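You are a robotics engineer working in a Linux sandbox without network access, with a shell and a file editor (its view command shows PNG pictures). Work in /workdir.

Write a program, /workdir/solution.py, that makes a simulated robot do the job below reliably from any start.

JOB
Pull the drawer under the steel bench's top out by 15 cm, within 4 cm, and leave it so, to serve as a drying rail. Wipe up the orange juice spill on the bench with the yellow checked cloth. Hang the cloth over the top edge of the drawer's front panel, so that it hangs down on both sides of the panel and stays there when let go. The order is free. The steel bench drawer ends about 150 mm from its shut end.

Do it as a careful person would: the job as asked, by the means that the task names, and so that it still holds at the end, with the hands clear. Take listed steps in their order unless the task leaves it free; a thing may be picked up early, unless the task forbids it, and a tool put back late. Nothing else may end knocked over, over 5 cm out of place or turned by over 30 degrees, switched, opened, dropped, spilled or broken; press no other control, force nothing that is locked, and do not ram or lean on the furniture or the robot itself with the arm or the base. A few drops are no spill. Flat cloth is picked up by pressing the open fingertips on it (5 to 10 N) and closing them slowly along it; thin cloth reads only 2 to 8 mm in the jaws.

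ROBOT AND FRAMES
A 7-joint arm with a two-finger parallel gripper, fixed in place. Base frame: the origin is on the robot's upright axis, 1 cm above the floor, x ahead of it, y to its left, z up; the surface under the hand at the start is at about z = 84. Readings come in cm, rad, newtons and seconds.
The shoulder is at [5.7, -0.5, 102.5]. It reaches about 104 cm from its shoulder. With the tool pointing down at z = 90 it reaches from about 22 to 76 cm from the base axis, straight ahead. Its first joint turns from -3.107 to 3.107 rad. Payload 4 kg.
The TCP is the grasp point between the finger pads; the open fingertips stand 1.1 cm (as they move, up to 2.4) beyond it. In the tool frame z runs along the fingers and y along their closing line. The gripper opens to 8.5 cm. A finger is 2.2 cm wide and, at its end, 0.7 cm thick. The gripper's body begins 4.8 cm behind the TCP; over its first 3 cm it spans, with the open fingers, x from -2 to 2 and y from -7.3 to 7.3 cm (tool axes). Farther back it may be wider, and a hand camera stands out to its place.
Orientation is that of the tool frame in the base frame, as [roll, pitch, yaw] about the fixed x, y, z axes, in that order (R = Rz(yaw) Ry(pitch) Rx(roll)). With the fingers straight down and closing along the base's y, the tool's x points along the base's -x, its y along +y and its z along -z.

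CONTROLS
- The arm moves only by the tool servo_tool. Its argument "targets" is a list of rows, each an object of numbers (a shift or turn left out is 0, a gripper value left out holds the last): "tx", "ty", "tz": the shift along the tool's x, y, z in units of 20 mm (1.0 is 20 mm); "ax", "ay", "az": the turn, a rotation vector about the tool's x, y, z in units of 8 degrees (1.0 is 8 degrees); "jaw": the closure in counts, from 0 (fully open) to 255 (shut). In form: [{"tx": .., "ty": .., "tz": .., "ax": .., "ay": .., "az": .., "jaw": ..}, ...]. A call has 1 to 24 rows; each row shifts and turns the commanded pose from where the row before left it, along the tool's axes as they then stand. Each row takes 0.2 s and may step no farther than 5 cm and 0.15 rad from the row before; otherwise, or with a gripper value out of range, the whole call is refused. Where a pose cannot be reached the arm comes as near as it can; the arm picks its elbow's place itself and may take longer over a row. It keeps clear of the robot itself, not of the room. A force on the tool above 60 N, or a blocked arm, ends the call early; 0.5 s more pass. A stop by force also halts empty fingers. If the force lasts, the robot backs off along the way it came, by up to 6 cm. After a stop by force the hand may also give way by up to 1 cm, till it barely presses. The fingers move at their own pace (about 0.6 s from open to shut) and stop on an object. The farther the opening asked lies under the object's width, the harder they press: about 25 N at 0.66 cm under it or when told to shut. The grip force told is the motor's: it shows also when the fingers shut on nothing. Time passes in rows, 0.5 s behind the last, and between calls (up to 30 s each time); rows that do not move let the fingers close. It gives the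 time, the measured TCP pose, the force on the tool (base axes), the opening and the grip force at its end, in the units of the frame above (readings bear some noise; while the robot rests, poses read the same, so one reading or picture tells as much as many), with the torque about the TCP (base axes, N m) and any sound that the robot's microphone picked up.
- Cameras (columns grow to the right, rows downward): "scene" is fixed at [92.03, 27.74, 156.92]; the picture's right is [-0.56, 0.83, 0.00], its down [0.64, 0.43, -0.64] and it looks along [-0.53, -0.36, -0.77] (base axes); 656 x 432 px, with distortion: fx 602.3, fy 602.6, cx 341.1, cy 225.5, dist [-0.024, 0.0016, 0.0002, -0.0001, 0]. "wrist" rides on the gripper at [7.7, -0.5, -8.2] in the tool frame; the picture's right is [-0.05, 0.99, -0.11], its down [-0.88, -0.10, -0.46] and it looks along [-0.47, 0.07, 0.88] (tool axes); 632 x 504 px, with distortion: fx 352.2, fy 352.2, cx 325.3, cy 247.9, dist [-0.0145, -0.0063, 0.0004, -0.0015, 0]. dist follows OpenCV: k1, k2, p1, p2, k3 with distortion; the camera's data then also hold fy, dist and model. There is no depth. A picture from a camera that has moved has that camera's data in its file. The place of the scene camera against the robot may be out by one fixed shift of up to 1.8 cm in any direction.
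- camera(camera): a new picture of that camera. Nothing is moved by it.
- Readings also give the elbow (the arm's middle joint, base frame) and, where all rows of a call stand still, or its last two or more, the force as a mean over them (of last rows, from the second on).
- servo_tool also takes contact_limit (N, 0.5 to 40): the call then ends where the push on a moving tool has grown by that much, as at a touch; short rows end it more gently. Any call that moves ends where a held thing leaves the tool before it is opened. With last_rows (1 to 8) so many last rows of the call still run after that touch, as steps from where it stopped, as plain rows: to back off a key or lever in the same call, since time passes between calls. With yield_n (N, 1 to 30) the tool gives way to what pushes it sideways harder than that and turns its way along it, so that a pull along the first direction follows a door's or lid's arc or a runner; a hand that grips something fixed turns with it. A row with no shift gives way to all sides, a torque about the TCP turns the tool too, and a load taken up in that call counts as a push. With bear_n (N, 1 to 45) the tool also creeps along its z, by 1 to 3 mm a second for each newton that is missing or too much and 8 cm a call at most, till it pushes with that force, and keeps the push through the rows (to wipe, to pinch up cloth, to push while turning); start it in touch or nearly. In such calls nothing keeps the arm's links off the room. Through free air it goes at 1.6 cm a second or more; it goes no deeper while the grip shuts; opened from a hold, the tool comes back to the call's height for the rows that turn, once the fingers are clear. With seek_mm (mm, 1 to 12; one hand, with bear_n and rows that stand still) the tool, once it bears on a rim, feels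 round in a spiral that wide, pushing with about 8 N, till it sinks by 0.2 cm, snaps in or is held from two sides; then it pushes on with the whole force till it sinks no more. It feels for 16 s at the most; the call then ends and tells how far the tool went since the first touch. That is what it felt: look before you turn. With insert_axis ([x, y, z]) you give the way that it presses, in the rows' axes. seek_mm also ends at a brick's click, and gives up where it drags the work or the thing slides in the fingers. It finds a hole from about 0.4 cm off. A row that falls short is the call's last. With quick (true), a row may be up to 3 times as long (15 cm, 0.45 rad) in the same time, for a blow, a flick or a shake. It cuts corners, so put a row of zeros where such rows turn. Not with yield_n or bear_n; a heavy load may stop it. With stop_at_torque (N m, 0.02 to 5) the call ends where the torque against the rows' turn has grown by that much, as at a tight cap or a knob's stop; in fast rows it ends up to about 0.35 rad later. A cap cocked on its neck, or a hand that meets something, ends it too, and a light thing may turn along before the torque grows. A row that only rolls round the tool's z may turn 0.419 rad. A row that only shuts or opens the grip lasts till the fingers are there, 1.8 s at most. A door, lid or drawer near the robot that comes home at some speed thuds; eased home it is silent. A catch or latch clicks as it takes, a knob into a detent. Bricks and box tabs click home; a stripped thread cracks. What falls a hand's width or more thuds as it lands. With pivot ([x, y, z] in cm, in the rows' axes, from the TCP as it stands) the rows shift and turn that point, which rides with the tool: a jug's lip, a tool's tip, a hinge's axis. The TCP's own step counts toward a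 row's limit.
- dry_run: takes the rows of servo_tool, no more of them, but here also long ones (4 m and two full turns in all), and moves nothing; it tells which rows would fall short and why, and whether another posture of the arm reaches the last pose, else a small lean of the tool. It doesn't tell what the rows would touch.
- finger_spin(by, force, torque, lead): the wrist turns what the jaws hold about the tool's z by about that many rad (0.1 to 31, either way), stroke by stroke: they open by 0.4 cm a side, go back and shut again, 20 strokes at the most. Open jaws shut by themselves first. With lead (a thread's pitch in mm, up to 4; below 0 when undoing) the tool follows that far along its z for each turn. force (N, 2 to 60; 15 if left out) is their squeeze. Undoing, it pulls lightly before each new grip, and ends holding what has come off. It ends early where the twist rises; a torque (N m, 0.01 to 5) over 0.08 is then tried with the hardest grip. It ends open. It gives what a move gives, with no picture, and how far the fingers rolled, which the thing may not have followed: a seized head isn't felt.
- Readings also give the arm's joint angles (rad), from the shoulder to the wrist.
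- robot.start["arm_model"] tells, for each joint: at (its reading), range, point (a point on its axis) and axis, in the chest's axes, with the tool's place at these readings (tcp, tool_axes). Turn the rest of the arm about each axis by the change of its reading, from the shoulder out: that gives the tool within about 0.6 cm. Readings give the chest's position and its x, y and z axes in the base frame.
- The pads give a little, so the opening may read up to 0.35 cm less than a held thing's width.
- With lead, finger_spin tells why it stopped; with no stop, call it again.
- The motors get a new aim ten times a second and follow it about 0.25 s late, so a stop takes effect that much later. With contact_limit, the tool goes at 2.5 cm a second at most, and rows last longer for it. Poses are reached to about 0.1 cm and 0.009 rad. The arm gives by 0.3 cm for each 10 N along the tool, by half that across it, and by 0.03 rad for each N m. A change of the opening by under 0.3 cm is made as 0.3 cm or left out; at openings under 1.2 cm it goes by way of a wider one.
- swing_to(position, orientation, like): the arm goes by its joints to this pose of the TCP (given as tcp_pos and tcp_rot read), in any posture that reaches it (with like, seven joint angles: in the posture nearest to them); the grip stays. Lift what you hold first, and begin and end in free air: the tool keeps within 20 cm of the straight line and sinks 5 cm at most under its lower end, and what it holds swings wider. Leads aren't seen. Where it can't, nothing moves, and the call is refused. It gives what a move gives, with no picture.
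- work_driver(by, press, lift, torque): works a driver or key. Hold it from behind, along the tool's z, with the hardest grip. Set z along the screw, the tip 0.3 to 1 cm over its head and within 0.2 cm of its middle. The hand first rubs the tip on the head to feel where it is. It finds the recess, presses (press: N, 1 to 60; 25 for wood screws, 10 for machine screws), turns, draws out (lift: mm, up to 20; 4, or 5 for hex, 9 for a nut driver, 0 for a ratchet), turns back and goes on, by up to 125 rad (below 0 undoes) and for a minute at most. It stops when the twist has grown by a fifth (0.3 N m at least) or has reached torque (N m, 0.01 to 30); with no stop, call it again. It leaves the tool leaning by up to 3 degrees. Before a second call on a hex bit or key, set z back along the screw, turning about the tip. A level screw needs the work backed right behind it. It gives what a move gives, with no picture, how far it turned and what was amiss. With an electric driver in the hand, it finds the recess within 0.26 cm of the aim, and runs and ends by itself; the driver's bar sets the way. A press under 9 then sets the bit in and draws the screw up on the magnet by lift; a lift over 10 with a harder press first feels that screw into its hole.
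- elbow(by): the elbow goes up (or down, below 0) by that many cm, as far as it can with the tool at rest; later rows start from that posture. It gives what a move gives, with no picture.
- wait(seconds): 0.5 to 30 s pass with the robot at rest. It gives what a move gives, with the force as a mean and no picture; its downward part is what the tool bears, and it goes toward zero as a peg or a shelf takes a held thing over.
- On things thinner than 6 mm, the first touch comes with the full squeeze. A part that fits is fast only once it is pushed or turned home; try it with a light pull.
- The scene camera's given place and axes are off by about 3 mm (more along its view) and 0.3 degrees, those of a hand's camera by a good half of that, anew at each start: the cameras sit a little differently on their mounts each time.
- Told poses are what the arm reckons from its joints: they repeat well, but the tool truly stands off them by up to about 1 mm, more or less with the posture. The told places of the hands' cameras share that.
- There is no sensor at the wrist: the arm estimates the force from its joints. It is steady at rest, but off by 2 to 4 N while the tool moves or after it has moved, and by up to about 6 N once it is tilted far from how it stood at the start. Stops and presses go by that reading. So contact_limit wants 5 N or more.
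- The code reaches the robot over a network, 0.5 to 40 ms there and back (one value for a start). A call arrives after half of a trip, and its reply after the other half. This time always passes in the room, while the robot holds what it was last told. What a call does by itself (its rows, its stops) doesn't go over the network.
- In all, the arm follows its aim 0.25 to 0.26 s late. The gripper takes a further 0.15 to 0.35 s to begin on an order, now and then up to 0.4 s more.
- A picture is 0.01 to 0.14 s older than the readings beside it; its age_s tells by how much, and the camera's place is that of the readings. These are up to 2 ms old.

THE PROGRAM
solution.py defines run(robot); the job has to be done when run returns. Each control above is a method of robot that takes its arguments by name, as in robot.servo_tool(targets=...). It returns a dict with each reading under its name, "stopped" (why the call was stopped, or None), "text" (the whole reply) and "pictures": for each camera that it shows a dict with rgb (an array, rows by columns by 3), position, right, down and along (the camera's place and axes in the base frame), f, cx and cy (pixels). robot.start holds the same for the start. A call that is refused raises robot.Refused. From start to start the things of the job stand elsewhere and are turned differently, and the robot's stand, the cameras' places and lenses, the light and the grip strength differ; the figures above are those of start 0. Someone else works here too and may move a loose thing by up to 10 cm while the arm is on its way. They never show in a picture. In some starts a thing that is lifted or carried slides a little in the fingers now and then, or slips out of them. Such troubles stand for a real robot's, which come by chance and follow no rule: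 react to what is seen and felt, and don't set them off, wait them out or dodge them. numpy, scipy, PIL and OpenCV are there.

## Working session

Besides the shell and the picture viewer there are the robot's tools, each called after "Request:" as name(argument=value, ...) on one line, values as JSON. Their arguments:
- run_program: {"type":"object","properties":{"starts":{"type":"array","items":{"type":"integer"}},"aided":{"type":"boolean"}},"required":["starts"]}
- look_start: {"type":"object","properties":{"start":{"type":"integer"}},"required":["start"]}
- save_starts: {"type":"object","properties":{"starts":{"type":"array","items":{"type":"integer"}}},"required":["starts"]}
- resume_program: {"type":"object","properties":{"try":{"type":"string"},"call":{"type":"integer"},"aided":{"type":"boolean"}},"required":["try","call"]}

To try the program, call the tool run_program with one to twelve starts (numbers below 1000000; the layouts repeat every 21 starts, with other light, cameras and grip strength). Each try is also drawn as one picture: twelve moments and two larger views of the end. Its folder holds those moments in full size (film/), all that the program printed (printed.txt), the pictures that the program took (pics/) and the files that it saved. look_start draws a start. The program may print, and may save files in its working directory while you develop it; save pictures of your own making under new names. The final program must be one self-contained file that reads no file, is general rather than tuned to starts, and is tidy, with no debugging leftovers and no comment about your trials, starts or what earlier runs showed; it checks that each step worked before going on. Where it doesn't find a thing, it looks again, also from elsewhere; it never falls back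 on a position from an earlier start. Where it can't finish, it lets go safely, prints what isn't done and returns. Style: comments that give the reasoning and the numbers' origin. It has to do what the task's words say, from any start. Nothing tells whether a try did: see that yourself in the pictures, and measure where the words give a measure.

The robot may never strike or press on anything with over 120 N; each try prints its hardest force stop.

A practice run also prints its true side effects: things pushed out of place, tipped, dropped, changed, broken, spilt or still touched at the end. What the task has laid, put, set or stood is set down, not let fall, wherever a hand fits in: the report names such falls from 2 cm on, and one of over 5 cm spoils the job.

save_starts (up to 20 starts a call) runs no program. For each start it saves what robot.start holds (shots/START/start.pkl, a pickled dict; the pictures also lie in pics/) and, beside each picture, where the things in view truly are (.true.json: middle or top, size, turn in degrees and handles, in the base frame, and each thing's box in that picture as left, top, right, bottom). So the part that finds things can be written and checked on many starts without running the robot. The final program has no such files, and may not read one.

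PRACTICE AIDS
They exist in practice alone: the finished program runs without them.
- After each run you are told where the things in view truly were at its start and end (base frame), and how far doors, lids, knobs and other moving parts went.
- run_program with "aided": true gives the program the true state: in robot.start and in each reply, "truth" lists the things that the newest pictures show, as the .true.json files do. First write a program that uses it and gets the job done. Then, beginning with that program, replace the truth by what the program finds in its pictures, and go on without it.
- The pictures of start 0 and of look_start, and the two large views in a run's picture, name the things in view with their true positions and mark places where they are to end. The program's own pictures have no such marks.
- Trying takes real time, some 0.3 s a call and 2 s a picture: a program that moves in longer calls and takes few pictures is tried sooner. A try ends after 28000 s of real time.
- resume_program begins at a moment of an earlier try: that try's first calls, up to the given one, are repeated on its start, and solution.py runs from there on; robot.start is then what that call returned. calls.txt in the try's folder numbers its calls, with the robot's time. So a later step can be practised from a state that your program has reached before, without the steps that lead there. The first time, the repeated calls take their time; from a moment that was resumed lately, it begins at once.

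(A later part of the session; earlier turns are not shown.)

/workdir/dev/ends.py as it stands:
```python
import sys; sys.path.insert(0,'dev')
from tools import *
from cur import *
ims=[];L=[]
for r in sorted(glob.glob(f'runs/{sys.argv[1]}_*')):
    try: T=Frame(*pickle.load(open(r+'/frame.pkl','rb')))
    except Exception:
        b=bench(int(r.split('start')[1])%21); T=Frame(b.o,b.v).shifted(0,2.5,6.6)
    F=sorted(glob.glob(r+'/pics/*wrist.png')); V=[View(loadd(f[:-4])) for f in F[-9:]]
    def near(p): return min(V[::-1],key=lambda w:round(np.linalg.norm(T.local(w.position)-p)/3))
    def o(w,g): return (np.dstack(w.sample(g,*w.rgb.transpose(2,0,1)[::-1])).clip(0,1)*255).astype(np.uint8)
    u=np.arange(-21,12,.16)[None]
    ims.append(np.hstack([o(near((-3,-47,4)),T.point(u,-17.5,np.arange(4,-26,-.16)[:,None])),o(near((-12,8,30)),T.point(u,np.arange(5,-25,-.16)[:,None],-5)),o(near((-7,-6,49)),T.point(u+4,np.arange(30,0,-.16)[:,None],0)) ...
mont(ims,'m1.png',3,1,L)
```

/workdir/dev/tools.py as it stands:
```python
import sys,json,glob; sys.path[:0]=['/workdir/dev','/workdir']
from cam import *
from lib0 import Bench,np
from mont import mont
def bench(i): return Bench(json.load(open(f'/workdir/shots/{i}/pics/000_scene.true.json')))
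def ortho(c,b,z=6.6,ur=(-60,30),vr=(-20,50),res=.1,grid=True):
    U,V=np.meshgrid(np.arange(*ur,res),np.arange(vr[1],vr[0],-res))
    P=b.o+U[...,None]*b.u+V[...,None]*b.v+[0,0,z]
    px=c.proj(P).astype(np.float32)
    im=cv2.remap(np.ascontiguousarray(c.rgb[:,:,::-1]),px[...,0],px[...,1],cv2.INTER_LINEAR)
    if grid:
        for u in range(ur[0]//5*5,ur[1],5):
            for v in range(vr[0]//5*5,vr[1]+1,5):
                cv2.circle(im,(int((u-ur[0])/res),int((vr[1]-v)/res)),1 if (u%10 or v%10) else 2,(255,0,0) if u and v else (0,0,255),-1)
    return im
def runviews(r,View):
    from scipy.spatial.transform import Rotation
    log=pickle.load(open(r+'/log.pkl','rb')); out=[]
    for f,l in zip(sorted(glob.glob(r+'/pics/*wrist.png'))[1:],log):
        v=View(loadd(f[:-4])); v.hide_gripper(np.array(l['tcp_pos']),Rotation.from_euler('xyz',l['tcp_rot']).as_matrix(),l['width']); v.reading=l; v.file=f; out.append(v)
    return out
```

Request:
run_program(starts=[127,148,169,190,123,144,77,63,66,67,69,71])

```text
start 127: the program ran to its end; ended at 101 s after 58 calls; force stops 0; side effects: none; picture: runs/021_start127/film.png
truly, at the start (base frame, cm): steel bench drawer middle [56.1, -61.3, 71.4], slid to 0.0 (shut 0.0, open 60.5); cleaning cloth middle [49.5, -30.5, 85.8], its own corners [[32.8, -13.8, 85.3], [33.1, -46.2, 85.3], [65.4, -46.5, 85.8], [65.0, -14.3, 85.9]], 100% lying open
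truly, at the end (base frame, cm): steel bench drawer middle [41.1, -61.6, 71.4], slid to 15.02 (shut 0.0, open 60.5); cleaning cloth middle [20.8, -56.8, 77.6], its own corners [[23.9, -61.9, 67.7], [19.0, -60.3, 82.0], [16.2, -63.5, 81.0], [28.4, -56.0, 67.7]], 17% lying open; used paper cup middle [57.4, -56.0, 88.5], turned -103.0 degrees; bread crumb middle [55.2, -37.9, 85.8], turned -171.0 degrees; bread crumb middle [54.9, -36.5, 85.8], turned -80.0 degrees; pump bottle of dish soap pump middle [73.2, -37.0, 101.4], slid to -0.0 (shut 0.0, open 1.3); teaspoon middle [35.0, -47.4, 68.1], turned 1.0 degrees; teaspoon middle [34.9, -43.7, 68.1], turned 1.0 degrees; teaspoon middle [32.8, -50.6, 68.1], turned -4.0 degrees; teaspoon middle [35.1, -54.8, 68.1], turned 1.0 degrees; teaspoon middle [35.2, -58.5, 68.1], turned 1.0 degrees; pump bottle of dish soap middle [73.4, -38.0, 92.4], turned -81.0 degrees; bread crumb middle [67.4, -29.7, 85.9], turned 82.0 degrees; fork middle [37.3, -63.6, 68.5], turned 1.0 degrees; used fork middle [61.5, -73.2, 86.6], turned -93.0 degrees; fork middle [37.3, -67.4, 68.5], turned 1.0 degrees
truly, parts that move: steel bench drawer slides from 0 (shut) to 605 (open) mm: 0 at the start, 0 to 150.2 on the way, 150.2 at the end; pump bottle of dish soap pump slides from 0 (shut) to 13 (open) mm: -0 at the start, -0 to -0 on the way, -0 at the end; cleaning pail handle turns from 93 (shut) to -93 (open) degrees: 93 at the start, 93 to 93 on the way, 93 at the end
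fit 0.48 0.83 0.55 0.82 out 15.0
cloth [-30.39  15.35] 988 [-16.85  14.53] 33.6 0.02
0.75 0.75 0.75 0.75 0.75 left 0.0
0.75 0.73 hangs [5.6  8.02 0.  ]
Done.

start 148: the program ran to its end; ended at 105 s after 58 calls; force stops 0; side effects: none; picture: runs/021_start148/film.png
truly, at the start (base frame, cm): steel bench drawer middle [56.1, -61.3, 71.4], slid to 0.0 (shut 0.0, open 60.5); cleaning cloth middle [49.5, -30.5, 85.8], its own corners [[32.8, -13.8, 85.3], [33.1, -46.2, 85.3], [65.4, -46.5, 85.8], [65.0, -14.3, 85.9]], 100% lying open; used paper cup middle [57.1, -55.8, 88.5], turned -108.0 degrees; bread crumb middle [67.4, -29.7, 85.9], turned 82.0 degrees; bread crumb middle [67.6, -20.5, 85.9], turned 49.0 degrees; pump bottle of dish soap middle [73.4, -38.0, 92.4], turned -81.0 degrees; bread crumb middle [71.3, -24.7, 85.8], turned -11.0 degrees
truly, at the end (base frame, cm): steel bench drawer middle [41.7, -61.6, 71.4], slid to 14.39 (shut 0.0, open 60.5); cleaning cloth middle [21.4, -57.0, 77.5], its own corners [[26.4, -58.9, 67.7], [18.4, -63.1, 73.8], [16.7, -64.6, 73.0], [30.8, -55.5, 68.0]], 16% lying open; used paper cup middle [57.1, -55.8, 88.5], turned -108.0 degrees; bread crumb middle [49.3, -29.4, 85.8], turned 110.0 degrees; bread crumb middle [51.2, -29.1, 85.8], turned -147.0 degrees; teaspoon middle [35.6, -47.4, 68.1], turned 1.0 degrees; teaspoon middle [33.4, -50.6, 68.1], turned -4.0 degrees; teaspoon middle [35.6, -43.7, 68.1], turned 1.0 degrees; teaspoon middle [35.7, -54.8, 68.1], turned 1.0 degrees; teaspoon middle [35.8, -58.5, 68.1], turned 1.0 degrees; pump bottle of dish soap middle [73.4, -38.0, 92.4], turned -81.0 degrees; bread crumb middle [67.4, -29.7, 85.9], turned 82.0 degrees; fork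 middle [37.9, -63.6, 68.5], turned 1.0 degrees; fork middle [37.9, -67.4, 68.5], turned 1.0 degrees; fork middle [38.0, -71.2, 68.5], turned 1.0 degrees
truly, parts that move: steel bench drawer slides from 0 (shut) to 605 (open) mm: 0 at the start, 0 to 143.9 on the way, 143.9 at the end; cleaning pail handle turns from 93 (shut) to -93 (open) degrees: 93 at the start, 93 to 93 on the way, 93 at the end; pump bottle of dish soap pump slides from 0 (shut) to 13 (open) mm: -0 at the start, -0 to -0 on the way, -0 at the end
fit 0.45 0.89 0.53 0.9 out 14.4
cloth [-30.38  14.16] 996 [-16.9   13.46] 34.5 0.06
0.81 0.81 0.81 0.81 0.75 left 0.0
0.75 0.75 hangs [ 9.96 13.66  0.  ]
Done.

start 169: the program ran to its end; ended at 104 s after 58 calls; force stops 0; side effects: none; picture: runs/021_start169/film.png
truly, at the start (base frame, cm): steel bench drawer middle [56.1, -61.3, 71.4], slid to 0.0 (shut 0.0, open 60.5); cleaning cloth middle [49.5, -30.5, 85.8], its own corners [[32.8, -13.8, 85.3], [33.1, -46.2, 85.3], [65.4, -46.5, 85.8], [65.0, -14.3, 85.9]], 100% lying open
truly, at the end (base frame, cm): steel bench drawer middle [41.6, -61.6, 71.4], slid to 14.53 (shut 0.0, open 60.5); cleaning cloth middle [21.6, -57.2, 76.1], its own corners [[25.2, -56.2, 67.8], [17.7, -67.2, 72.3], [17.1, -66.0, 70.8], [29.0, -64.4, 68.1]], 23% lying open; used paper cup middle [57.1, -55.8, 88.5], turned -108.0 degrees; teaspoon middle [35.5, -47.4, 68.1], turned 1.0 degrees; teaspoon middle [35.4, -43.7, 68.1], turned 1.0 degrees; teaspoon middle [33.3, -50.6, 68.1], turned -4.0 degrees; teaspoon middle [35.6, -54.8, 68.1], turned 1.0 degrees; teaspoon middle [35.7, -58.5, 68.1], turned 1.0 degrees; fork middle [37.8, -63.6, 68.5], turned 1.0 degrees; fork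 middle [37.8, -67.4, 68.5], turned 1.0 degrees
truly, parts that move: steel bench drawer slides from 0 (shut) to 605 (open) mm: 0 at the start, 0 to 145.3 on the way, 145.3 at the end; cleaning pail handle turns from 93 (shut) to -93 (open) degrees: 93 at the start, 93 to 93 on the way, 93 at the end; pump bottle of dish soap pump slides from 0 (shut) to 13 (open) mm: -0 at the start, -0 to -0 on the way, -0 at the end
fit 0.49 0.87 0.56 0.89 out 14.4
cloth [-30.35  14.09] 968 [-17.07  14.61] 34.4 0.03
0.69 0.69 0.69 0.69 0.69 left 0.0
0.69 0.6 hangs [14.55 21.07  0.  ]
Done.

start 190: the program ran to its end; ended at 108 s after 58 calls; force stops 0; side effects: none; picture: runs/021_start190/film.png
truly, at the start (base frame, cm): steel bench drawer middle [56.1, -61.3, 71.4], slid to 0.0 (shut 0.0, open 60.5); cleaning cloth middle [49.5, -30.5, 85.8], its own corners [[32.8, -13.8, 85.3], [33.1, -46.2, 85.3], [65.4, -46.5, 85.8], [65.0, -14.3, 85.9]], 100% lying open; pump bottle of dish soap pump middle [73.2, -37.0, 101.4], slid to -0.0 (shut 0.0, open 1.3); used paper cup middle [57.1, -55.8, 88.5], turned -108.0 degrees; bread crumb middle [67.4, -29.7, 85.9], turned 82.0 degrees; pump bottle of dish soap middle [73.4, -38.0, 92.4], turned -81.0 degrees; bread crumb middle [67.6, -20.5, 85.9], turned 49.0 degrees; bread crumb middle [71.3, -24.7, 85.8], turned -11.0 degrees; bread crumb middle [73.1, -30.7, 85.7], turned 62.0 degrees; water bottle middle [78.0, -26.7, 96.2], turned -90.0 degrees; bread crumb middle [72.3, -19.2, 85.9], turned 119.0 degrees
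truly, at the end (base frame, cm): steel bench drawer middle [40.7, -61.6, 71.4], slid to 15.41 (shut 0.0, open 60.5); cleaning cloth middle [20.5, -56.5, 77.8], its own corners [[26.5, -59.3, 67.7], [17.1, -65.9, 78.9], [16.0, -66.7, 77.1], [27.8, -49.8, 67.9]], 18% lying open; used paper cup middle [57.5, -56.1, 88.5], turned -101.0 degrees; bread crumb middle [55.5, -33.9, 85.8], turned 45.0 degrees; bread crumb middle [53.8, -31.6, 85.8], turned -18.0 degrees; bread crumb middle [56.3, -33.8, 85.8], turned -34.0 degrees; pump bottle of dish soap pump middle [73.2, -37.0, 101.4], slid to -0.0 (shut 0.0, open 1.3); teaspoon middle [34.6, -47.4, 68.1], turned 1.0 degrees; teaspoon middle [34.5, -43.7, 68.1], turned 1.0 degrees; teaspoon middle [32.4, -50.6, 68.1], turned -4.0 degrees; teaspoon middle [34.7, -54.8, 68.1], turned 1.0 degrees; teaspoon middle [34.8, -58.5, 68.1], turned 1.0 degrees; pump bottle of dish soap middle [73.4, -38.0, 92.4], turned -81.0 degrees; bread crumb middle [67.4, -29.7, 85.9], turned 82.0 degrees; fork middle [36.9, -63.6, 68.5], turned 1.0 degrees; fork middle [36.9, -67.4, 68.5], turned 1.0 degrees
truly, parts that move: steel bench drawer slides from 0 (shut) to 605 (open) mm: 0 at the start, 0 to 154.1 on the way, 154.1 at the end; pump bottle of dish soap pump slides from 0 (shut) to 13 (open) mm: -0 at the start, -0 to -0 on the way, -0 at the end; cleaning pail handle turns from 93 (shut) to -93 (open) degrees: 93 at the start, 93 to 93 on the way, 93 at the end
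fit 0.39 0.8 0.49 0.88 out 15.3
cloth [-30.41  14.14] 958 [-17.15  14.19] 33.8 0.04
0.71 0.71 0.68 0.71 0.71 left 0.0
0.71 0.68 hangs [ 9.09 14.1   0.  ]
Done.

start 123: the program ran to its end; ended at 105 s after 58 calls; force stops 0; side effects: none; picture: runs/021_start123/film.png
truly, at the start (base frame, cm): steel bench drawer middle [63.5, -55.9, 70.7], slid to 0.0 (shut 0.0, open 60.5); cleaning cloth middle [53.8, -25.9, 85.2], its own corners [[35.5, -11.0, 84.7], [39.1, -43.2, 84.7], [71.2, -40.2, 85.2], [67.5, -8.2, 85.4]], 100% lying open
truly, at the end (base frame, cm): steel bench drawer middle [49.1, -57.6, 70.7], slid to 14.53 (shut 0.0, open 60.5); cleaning cloth middle [28.3, -54.9, 76.4], its own corners [[32.1, -60.4, 67.1], [25.3, -62.3, 80.5], [24.7, -64.5, 79.5], [37.3, -53.8, 67.5]], 20% lying open; used paper cup middle [65.5, -49.4, 87.8], turned -130.0 degrees; bread crumb middle [62.1, -30.0, 85.2], turned 32.0 degrees; teaspoon middle [41.6, -44.1, 67.5], turned 7.0 degrees; teaspoon middle [42.0, -47.8, 67.5], turned 7.0 degrees; teaspoon middle [41.1, -40.4, 67.5], turned 7.0 degrees; pump bottle of dish soap pump middle [79.8, -31.8, 100.7], slid to -0.0 (shut 0.0, open 1.3); teaspoon middle [42.4, -51.4, 67.5], turned 7.0 degrees; teaspoon middle [42.9, -55.1, 67.5], turned 7.0 degrees; bread crumb middle [71.6, -23.6, 85.1], turned 51.0 degrees; pump bottle of dish soap middle [79.8, -32.8, 91.7], turned -92.0 degrees; fork middle [45.5, -60.1, 67.9], turned 7.0 degrees; fork middle [45.9, -63.8, 67.9], turned 7.0 degrees; fork middle [46.3, -67.6, 67.9], turned 7.0 degrees
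truly, parts that move: steel bench drawer slides from 0 (shut) to 605 (open) mm: 0 at the start, 0 to 145.3 on the way, 145.3 at the end; pump bottle of dish soap pump slides from 0 (shut) to 13 (open) mm: -0 at the start, -0 to -0 on the way, -0 at the end; cleaning pail handle turns from 93 (shut) to -93 (open) degrees: 93 at the start, 93 to 93 on the way, 93 at the end
fit 0.46 0.88 0.52 0.89 out 14.7
cloth [-30.49  14.81] 1004 [-16.88  13.92] 33.2 0.03
0.85 0.81 0.81 0.85 0.81 left 0.0
0.81 0.78 hangs [10.77 15.63  0.  ]
Done.

start 144: the program ran to its end; ended at 114 s after 58 calls; force stops 0; side effects: none; picture: runs/021_start144/film.png
truly, at the start (base frame, cm): steel bench drawer middle [63.5, -55.9, 70.7], slid to 0.0 (shut 0.0, open 60.5); cleaning cloth middle [53.8, -25.9, 85.2], its own corners [[35.5, -11.0, 84.7], [39.1, -43.2, 84.7], [71.2, -40.2, 85.2], [67.5, -8.2, 85.4]], 100% lying open; used paper cup middle [65.5, -49.4, 87.8], turned -130.0 degrees
truly, at the end (base frame, cm): steel bench drawer middle [48.5, -57.7, 70.7], slid to 15.09 (shut 0.0, open 60.5); cleaning cloth middle [27.7, -55.2, 75.8], its own corners [[34.2, -47.6, 67.1], [25.1, -59.2, 70.7], [25.0, -66.1, 65.6], [32.1, -64.1, 68.7]], 22% lying open; used paper cup middle [65.5, -49.4, 87.8], turned -130.0 degrees; pump bottle of dish soap pump middle [79.8, -31.8, 100.7], slid to -0.0 (shut 0.0, open 1.3); teaspoon middle [41.0, -44.2, 67.5], turned 7.0 degrees; teaspoon middle [40.6, -40.5, 67.5], turned 7.0 degrees; teaspoon middle [41.5, -47.8, 67.5], turned 7.0 degrees; teaspoon middle [41.9, -51.5, 67.5], turned 7.0 degrees; teaspoon middle [42.3, -55.2, 67.5], turned 7.0 degrees; pump bottle of dish soap middle [79.8, -32.8, 91.7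], turned -92.0 degrees; fork middle [44.9, -60.1, 67.9], turned 7.0 degrees; used fork middle [71.9, -67.0, 86.0], turned -87.0 degrees; fork middle [45.3, -63.9, 67.9], turned 7.0 degrees; lid middle [81.2, -19.4, 105.9], turned -61.0 degrees; fork middle [45.8, -67.7, 67.9], turned 7.0 degrees
truly, parts that move: steel bench drawer slides from 0 (shut) to 605 (open) mm: 0 at the start, 0 to 150.9 on the way, 150.9 at the end; pump bottle of dish soap pump slides from 0 (shut) to 13 (open) mm: -0 at the start, -0 to -0 on the way, -0 at the end; cleaning pail handle turns from 93 (shut) to -93 (open) degrees: 93 at the start, 93 to 93 on the way, 93 at the end
fit 0.39 0.82 0.47 0.88 out 14.9
cloth [-30.63  14.92] 998 [-16.97  14.03] 33.7 0.02
0.53 0.47 0.47 0.47 0.47 left 0.0
0.47 0.47 hangs [14.05 14.47  0.  ]
Done.

start 77: the program ran to its end; ended at 117 s after 58 calls; force stops 0; side effects: none; picture: runs/021_start77/film.png
truly, at the start (base frame, cm): steel bench drawer middle [86.7, -6.8, 70.7], slid to 0.0 (shut 0.0, open 60.5); cleaning cloth middle [60.5, 10.7, 85.1], its own corners [[36.9, 10.9, 84.6], [59.6, -12.0, 84.6], [83.0, 10.3, 85.1], [60.3, 33.0, 85.3]], 100% lying open; used paper cup middle [82.9, 2.7, 87.8], turned -79.0 degrees; bread crumb middle [71.9, 26.0, 85.2], turned 116.0 degrees; bread crumb middle [69.7, 29.0, 85.1], turned -11.0 degrees
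truly, at the end (base frame, cm): steel bench drawer middle [76.3, -17.3, 70.7], slid to 14.79 (shut 0.0, open 60.5); cleaning cloth middle [58.7, -27.3, 76.1], its own corners [[62.2, -19.1, 67.1], [63.4, -37.6, 74.3], [62.3, -37.6, 73.8], [62.1, -20.8, 67.6]], 22% lying open; used paper cup middle [82.9, 2.7, 87.8], turned -79.0 degrees; bread crumb middle [72.3, 18.6, 85.1], turned 103.0 degrees; teaspoon middle [62.0, -11.4, 67.4], turned 45.0 degrees; teaspoon middle [64.6, -14.0, 67.4], turned 45.0 degrees; teaspoon middle [59.4, -8.8, 67.4], turned 45.0 degrees; teaspoon middle [67.3, -16.6, 67.4], turned 45.0 degrees; teaspoon middle [69.9, -19.2, 67.4], turned 45.0 degrees; fork middle [75.0, -21.4, 67.8], turned 45.0 degrees; bread crumb middle [71.9, 26.0, 85.2], turned 116.0 degrees; fork middle [77.7, -24.1, 67.8], turned 45.0 degrees; fork middle [80.4, -26.8, 67.8], turned 45.0 degrees
truly, parts that move: steel bench drawer slides from 0 (shut) to 605 (open) mm: 0 at the start, 0 to 147.9 on the way, 147.9 at the end; cleaning pail handle turns from 93 (shut) to -93 (open) degrees: 93 at the start, 93 to 93 on the way, 93 at the end; pump bottle of dish soap pump slides from 0 (shut) to 13 (open) mm: -0 at the start, -0 to -0 on the way, -0 at the end
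fit 0.41 0.85 0.48 0.77 out 14.8
cloth [-30.08  15.02] 943 [-16.98  14.17] 32.5 0.03
0.49 0.49 0.43 0.49 0.43 left 0.0
0.43 0.43 hangs [10.09 13.13  0.  ]
Done.

start 63: the program ran to its end; ended at 104 s after 58 calls; force stops 0; side effects: none; picture: runs/021_start63/film.png
truly, at the start (base frame, cm): steel bench drawer middle [81.3, 1.1, 69.9], slid to 0.0 (shut 0.0, open 60.5); cleaning cloth middle [53.3, 15.6, 84.3], its own corners [[29.8, 13.3, 83.8], [55.0, -7.1, 83.8], [75.8, 17.6, 84.3], [50.7, 37.9, 84.6]], 100% lying open
truly, at the end (base frame, cm): steel bench drawer middle [72.3, -10.3, 69.9], slid to 14.49 (shut 0.0, open 60.5); cleaning cloth middle [55.6, -22.5, 75.2], its own corners [[53.9, -17.6, 66.2], [61.2, -31.1, 71.1], [57.4, -30.8, 70.0], [65.6, -20.6, 66.4]], 25% lying open; used paper cup middle [84.0, 7.6, 87.0], turned -67.0 degrees; teaspoon middle [57.5, -5.9, 66.6], turned 51.0 degrees; teaspoon middle [54.1, -4.6, 66.6], turned 60.0 degrees; teaspoon middle [60.3, -8.2, 66.6], turned 51.0 degrees; teaspoon middle [63.2, -10.5, 66.6], turned 51.0 degrees; teaspoon middle [66.2, -12.9, 66.6], turned 51.0 degrees; pump bottle of dish soap pump middle [79.4, 31.8, 99.9], slid to -0.0 (shut 0.0, open 1.3); fork middle [71.4, -14.5, 67.0], turned 51.0 degrees; pump bottle of dish soap middle [80.1, 31.1, 90.9], turned -42.0 degrees; fork middle [74.4, -16.9, 67.0], turned 51.0 degrees; fork middle [77.4, -19.3, 67.0], turned 51.0 degrees
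truly, parts that move: steel bench drawer slides from 0 (shut) to 605 (open) mm: 0 at the start, 0 to 144.9 on the way, 144.9 at the end; cleaning pail handle turns from 93 (shut) to -93 (open) degrees: 93 at the start, 93 to 93 on the way, 93 at the end; pump bottle of dish soap pump slides from 0 (shut) to 13 (open) mm: -0 at the start, -0 to -0 on the way, -0 at the end
fit 0.42 0.79 0.5 0.88 out 14.5
cloth [-30.49  14.67] 991 [-16.94  14.39] 33.6 0.03
0.69 0.64 0.64 0.64 0.64 left 0.0
0.64 0.64 hangs [11.91 22.4   0.  ]
Done.

start 66: the program ran to its end; ended at 121 s after 58 calls; force stops 0; side effects: none; picture: runs/021_start66/film.png
truly, at the start (base frame, cm): steel bench drawer middle [83.9, 2.0, 70.9], slid to 0.0 (shut 0.0, open 60.5); cleaning cloth middle [56.6, 17.9, 85.4], its own corners [[33.0, 16.7, 84.9], [57.2, -4.8, 84.9], [79.1, 18.9, 85.4], [55.0, 40.2, 85.5]], 100% lying open
truly, at the end (base frame, cm): steel bench drawer middle [73.8, -9.4, 70.9], slid to 15.2 (shut 0.0, open 60.5); cleaning cloth middle [56.5, -21.0, 77.0], its own corners [[62.0, -21.8, 67.3], [59.7, -25.6, 81.2], [59.7, -28.4, 80.7], [63.9, -15.7, 67.5]], 19% lying open; bread crumb middle [62.2, 18.9, 85.4], turned 48.0 degrees; used paper cup middle [88.0, 12.0, 88.0], turned -62.0 degrees; teaspoon middle [59.2, -4.3, 67.7], turned 49.0 degrees; teaspoon middle [63.1, -6.5, 67.7], turned 58.0 degrees; bread crumb middle [69.1, 29.4, 85.3], turned 118.0 degrees; teaspoon middle [54.6, -4.1, 67.7], turned 53.0 degrees; teaspoon middle [64.8, -9.2, 67.7], turned 49.0 degrees; teaspoon middle [67.6, -11.7, 67.7], turned 49.0 degrees; fork middle [72.8, -13.6, 68.1], turned 49.0 degrees; bread crumb middle [63.9, 34.1, 85.4], turned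 138.0 degrees; bread crumb middle [68.0, 34.4, 85.4], turned 160.0 degrees; fork middle [75.6, -16.1, 68.1], turned 49.0 degrees; fork middle [78.5, -18.6, 68.1], turned 49.0 degrees; bread crumb middle [68.7, 37.6, 85.4], turned 142.0 degrees
truly, parts that move: steel bench drawer slides from 0 (shut) to 605 (open) mm: 0 at the start, 0 to 152 on the way, 152 at the end; cleaning pail handle turns from 93 (shut) to -93 (open) degrees: 93 at the start, 93 to 93 on the way, 93 at the end
fit 0.39 0.87 0.49 0.8 out 15.1
cloth [-30.29  15.23] 954 [-17.09  14.78] 33.1 0.02
0.72 0.72 0.68 0.72 0.68 left 0.0
0.68 0.68 hangs [ 5.78 15.96  0.  ]
Done.

start 67: the program ran to its end; ended at 109 s after 58 calls; force stops 0; side effects: none; picture: runs/021_start67/film.png
truly, at the start (base frame, cm): steel bench drawer middle [89.7, -5.2, 71.5], slid to 0.0 (shut 0.0, open 60.5); cleaning cloth middle [62.7, 11.2, 86.0], its own corners [[39.2, 10.5, 85.4], [62.9, -11.5, 85.5], [85.2, 11.7, 86.0], [61.6, 33.5, 86.1]], 100% lying open
truly, at the end (base frame, cm): steel bench drawer middle [79.4, -16.4, 71.5], slid to 15.17 (shut 0.0, open 60.5); cleaning cloth middle [61.5, -27.6, 78.0], its own corners [[68.6, -24.7, 67.8], [65.7, -35.1, 81.1], [64.5, -36.2, 78.4], [63.2, -17.3, 69.0]], 22% lying open; bread crumb middle [68.4, 14.2, 85.9], turned -12.0 degrees; bread crumb middle [64.9, 16.0, 85.9], turned 6.0 degrees; used paper cup middle [95.7, -2.4, 88.6], turned -43.0 degrees; teaspoon middle [66.2, -9.3, 68.3], turned 42.0 degrees; teaspoon middle [62.2, -8.6, 68.3], turned 48.0 degrees; teaspoon middle [67.7, -13.6, 68.3], turned 48.0 degrees; teaspoon middle [73.1, -18.6, 68.3], turned 48.0 degrees; fork middle [78.3, -20.6, 68.6],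 turned 48.0 degrees; fork middle [81.1, -23.2, 68.6], turned 48.0 degrees; fork middle [83.9, -25.7, 68.6], turned 48.0 degrees
truly, parts that move: steel bench drawer slides from 0 (shut) to 605 (open) mm: 0 at the start, 0 to 151.7 on the way, 151.7 at the end; cleaning pail handle turns from 93 (shut) to -93 (open) degrees: 93 at the start, 93 to 93 on the way, 93 at the end
fit 0.52 0.88 0.59 0.69 out 15.2
cloth [-30.43  15.07] 997 [-16.9  15.2] 33.5 0.02
0.49 0.49 0.49 0.49 0.49 left 0.0
0.49 0.49 hangs [ 7.39 13.61  0.  ]
Done.

start 69: the program ran to its end; ended at 110 s after 58 calls; force stops 0; side effects: none; picture: runs/021_start69/film.png
truly, at the start (base frame, cm): steel bench drawer middle [86.8, -16.5, 70.0], slid to 0.0 (shut 0.0, open 60.5); cleaning cloth middle [62.5, 3.5, 84.5], its own corners [[39.0, 6.1, 84.0], [59.4, -19.0, 84.0], [84.8, 0.9, 84.5], [64.5, 25.9, 84.7]], 100% lying open; bread crumb middle [68.3, 25.1, 84.5], turned 133.0 degrees; bread crumb middle [72.6, 26.9, 84.5], turned 24.0 degrees; bread crumb middle [77.0, 14.7, 84.4], turned 65.0 degrees; bread crumb middle [79.0, 22.6, 84.5], turned 142.0 degrees
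truly, at the end (base frame, cm): steel bench drawer middle [75.4, -25.9, 70.0], slid to 14.76 (shut 0.0, open 60.5); cleaning cloth middle [56.0, -33.9, 75.8], its own corners [[58.7, -24.3, 66.4], [55.4, -38.4, 70.3], [59.7, -45.0, 71.2], [58.7, -28.0, 66.3]], 19% lying open; used paper cup middle [93.5, -10.2, 87.1], turned -87.0 degrees; teaspoon middle [64.2, -21.4, 66.8], turned 39.0 degrees; teaspoon middle [60.4, -20.8, 66.8], turned 52.0 degrees; teaspoon middle [63.0, -13.4, 66.8], turned 34.0 degrees; teaspoon middle [65.9, -24.3, 66.8], turned 34.0 degrees; teaspoon middle [68.9, -27.1, 66.8], turned 39.0 degrees; fork middle [73.7, -29.9, 67.2], turned 39.0 degrees; fork middle [76.1, -32.8, 67.2], turned 39.0 degrees; fork middle [78.6, -35.7, 67.2], turned 39.0 degrees; used fork middle [103.8, -21.7, 85.3], turned -55.0 degrees
truly, parts that move: steel bench drawer slides from 0 (shut) to 605 (open) mm: 0 at the start, 0 to 147.6 on the way, 147.6 at the end; cleaning pail handle turns from 93 (shut) to -93 (open) degrees: 93 at the start, 93 to 93 on the way, 93 at the end; pump bottle of dish soap pump slides from 0 (shut) to 13 (open) mm: -0 at the start, -0 to -0 on the way, -0 at the end
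fit 0.47 0.88 0.54 0.89 out 14.7
cloth [-30.51  14.21] 962 [-17.39  13.6 ] 33.5 0.02
0.61 0.51 0.51 0.51 0.51 left 0.0
0.51 0.48 hangs [12.74 11.87  0.  ]
Done.

start 71: the program ran to its end; ended at 132 s after 63 calls; force stops 0; side effects: none; picture: runs/021_start71/film.png
truly, at the start (base frame, cm): steel bench drawer middle [90.5, -4.8, 71.5], slid to 0.0 (shut 0.0, open 60.5); cleaning cloth middle [63.8, 12.0, 86.0], its own corners [[40.2, 11.6, 85.5], [63.6, -10.7, 85.5], [86.3, 12.2, 86.0], [63.0, 34.2, 87.2]], 100% lying open
truly, at the end (base frame, cm): steel bench drawer middle [79.9, -16.0, 71.5], slid to 15.43 (shut 0.0, open 60.5); cleaning cloth middle [62.1, -26.7, 76.3], its own corners [[70.0, -23.0, 68.1], [67.2, -36.1, 71.2], [67.2, -36.9, 71.6], [70.9, -22.3, 68.3]], 22% lying open; bread crumb middle [64.9, 11.3, 86.0], turned 23.0 degrees; teaspoon middle [65.5, -10.5, 68.3], turned 47.0 degrees; teaspoon middle [68.2, -13.0, 68.3], turned 47.0 degrees; teaspoon middle [62.8, -7.9, 68.3], turned 47.0 degrees; teaspoon middle [70.8, -15.5, 68.3], turned 47.0 degrees; teaspoon middle [73.5, -18.1, 68.3], turned 47.0 degrees; fork middle [78.7, -20.2, 68.7], turned 47.0 degrees; fork middle [81.5, -22.8, 68.7], turned 47.0 degrees; fork middle [84.2, -25.4, 68.7], turned 47.0 degrees
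truly, parts that move: steel bench drawer slides from 0 (shut) to 605 (open) mm: 0 at the start, 0 to 154.3 on the way, 154.3 at the end; cleaning pail handle turns from 93 (shut) to -93 (open) degrees: 93 at the start, 93 to 93 on the way, 93 at the end; pump bottle of dish soap pump slides from 0 (shut) to 13 (open) mm: -0 at the start, -0 to -0 on the way, -0 at the end
fit 0.42 0.84 0.52 0.88 out 15.4
cloth [-30.07  13.96] 966 [-16.8   13.81] 34.3 0.03
0.48 0.48 0.48 0.48 0.48 left 7.12
0.48 0.48 0.48 0.48 left 0.0
0.48 0.48 hangs [17.06 20.18  0.  ]
Done.
```

```bash
cd /workdir && sed -i 's/near((-7,-6,49))/near((-9,-6,49))/; s/-p)\/3))/-p)\/12))/' dev/ends.py && python3 dev/ends.py 021
```

```text
(no output)
```

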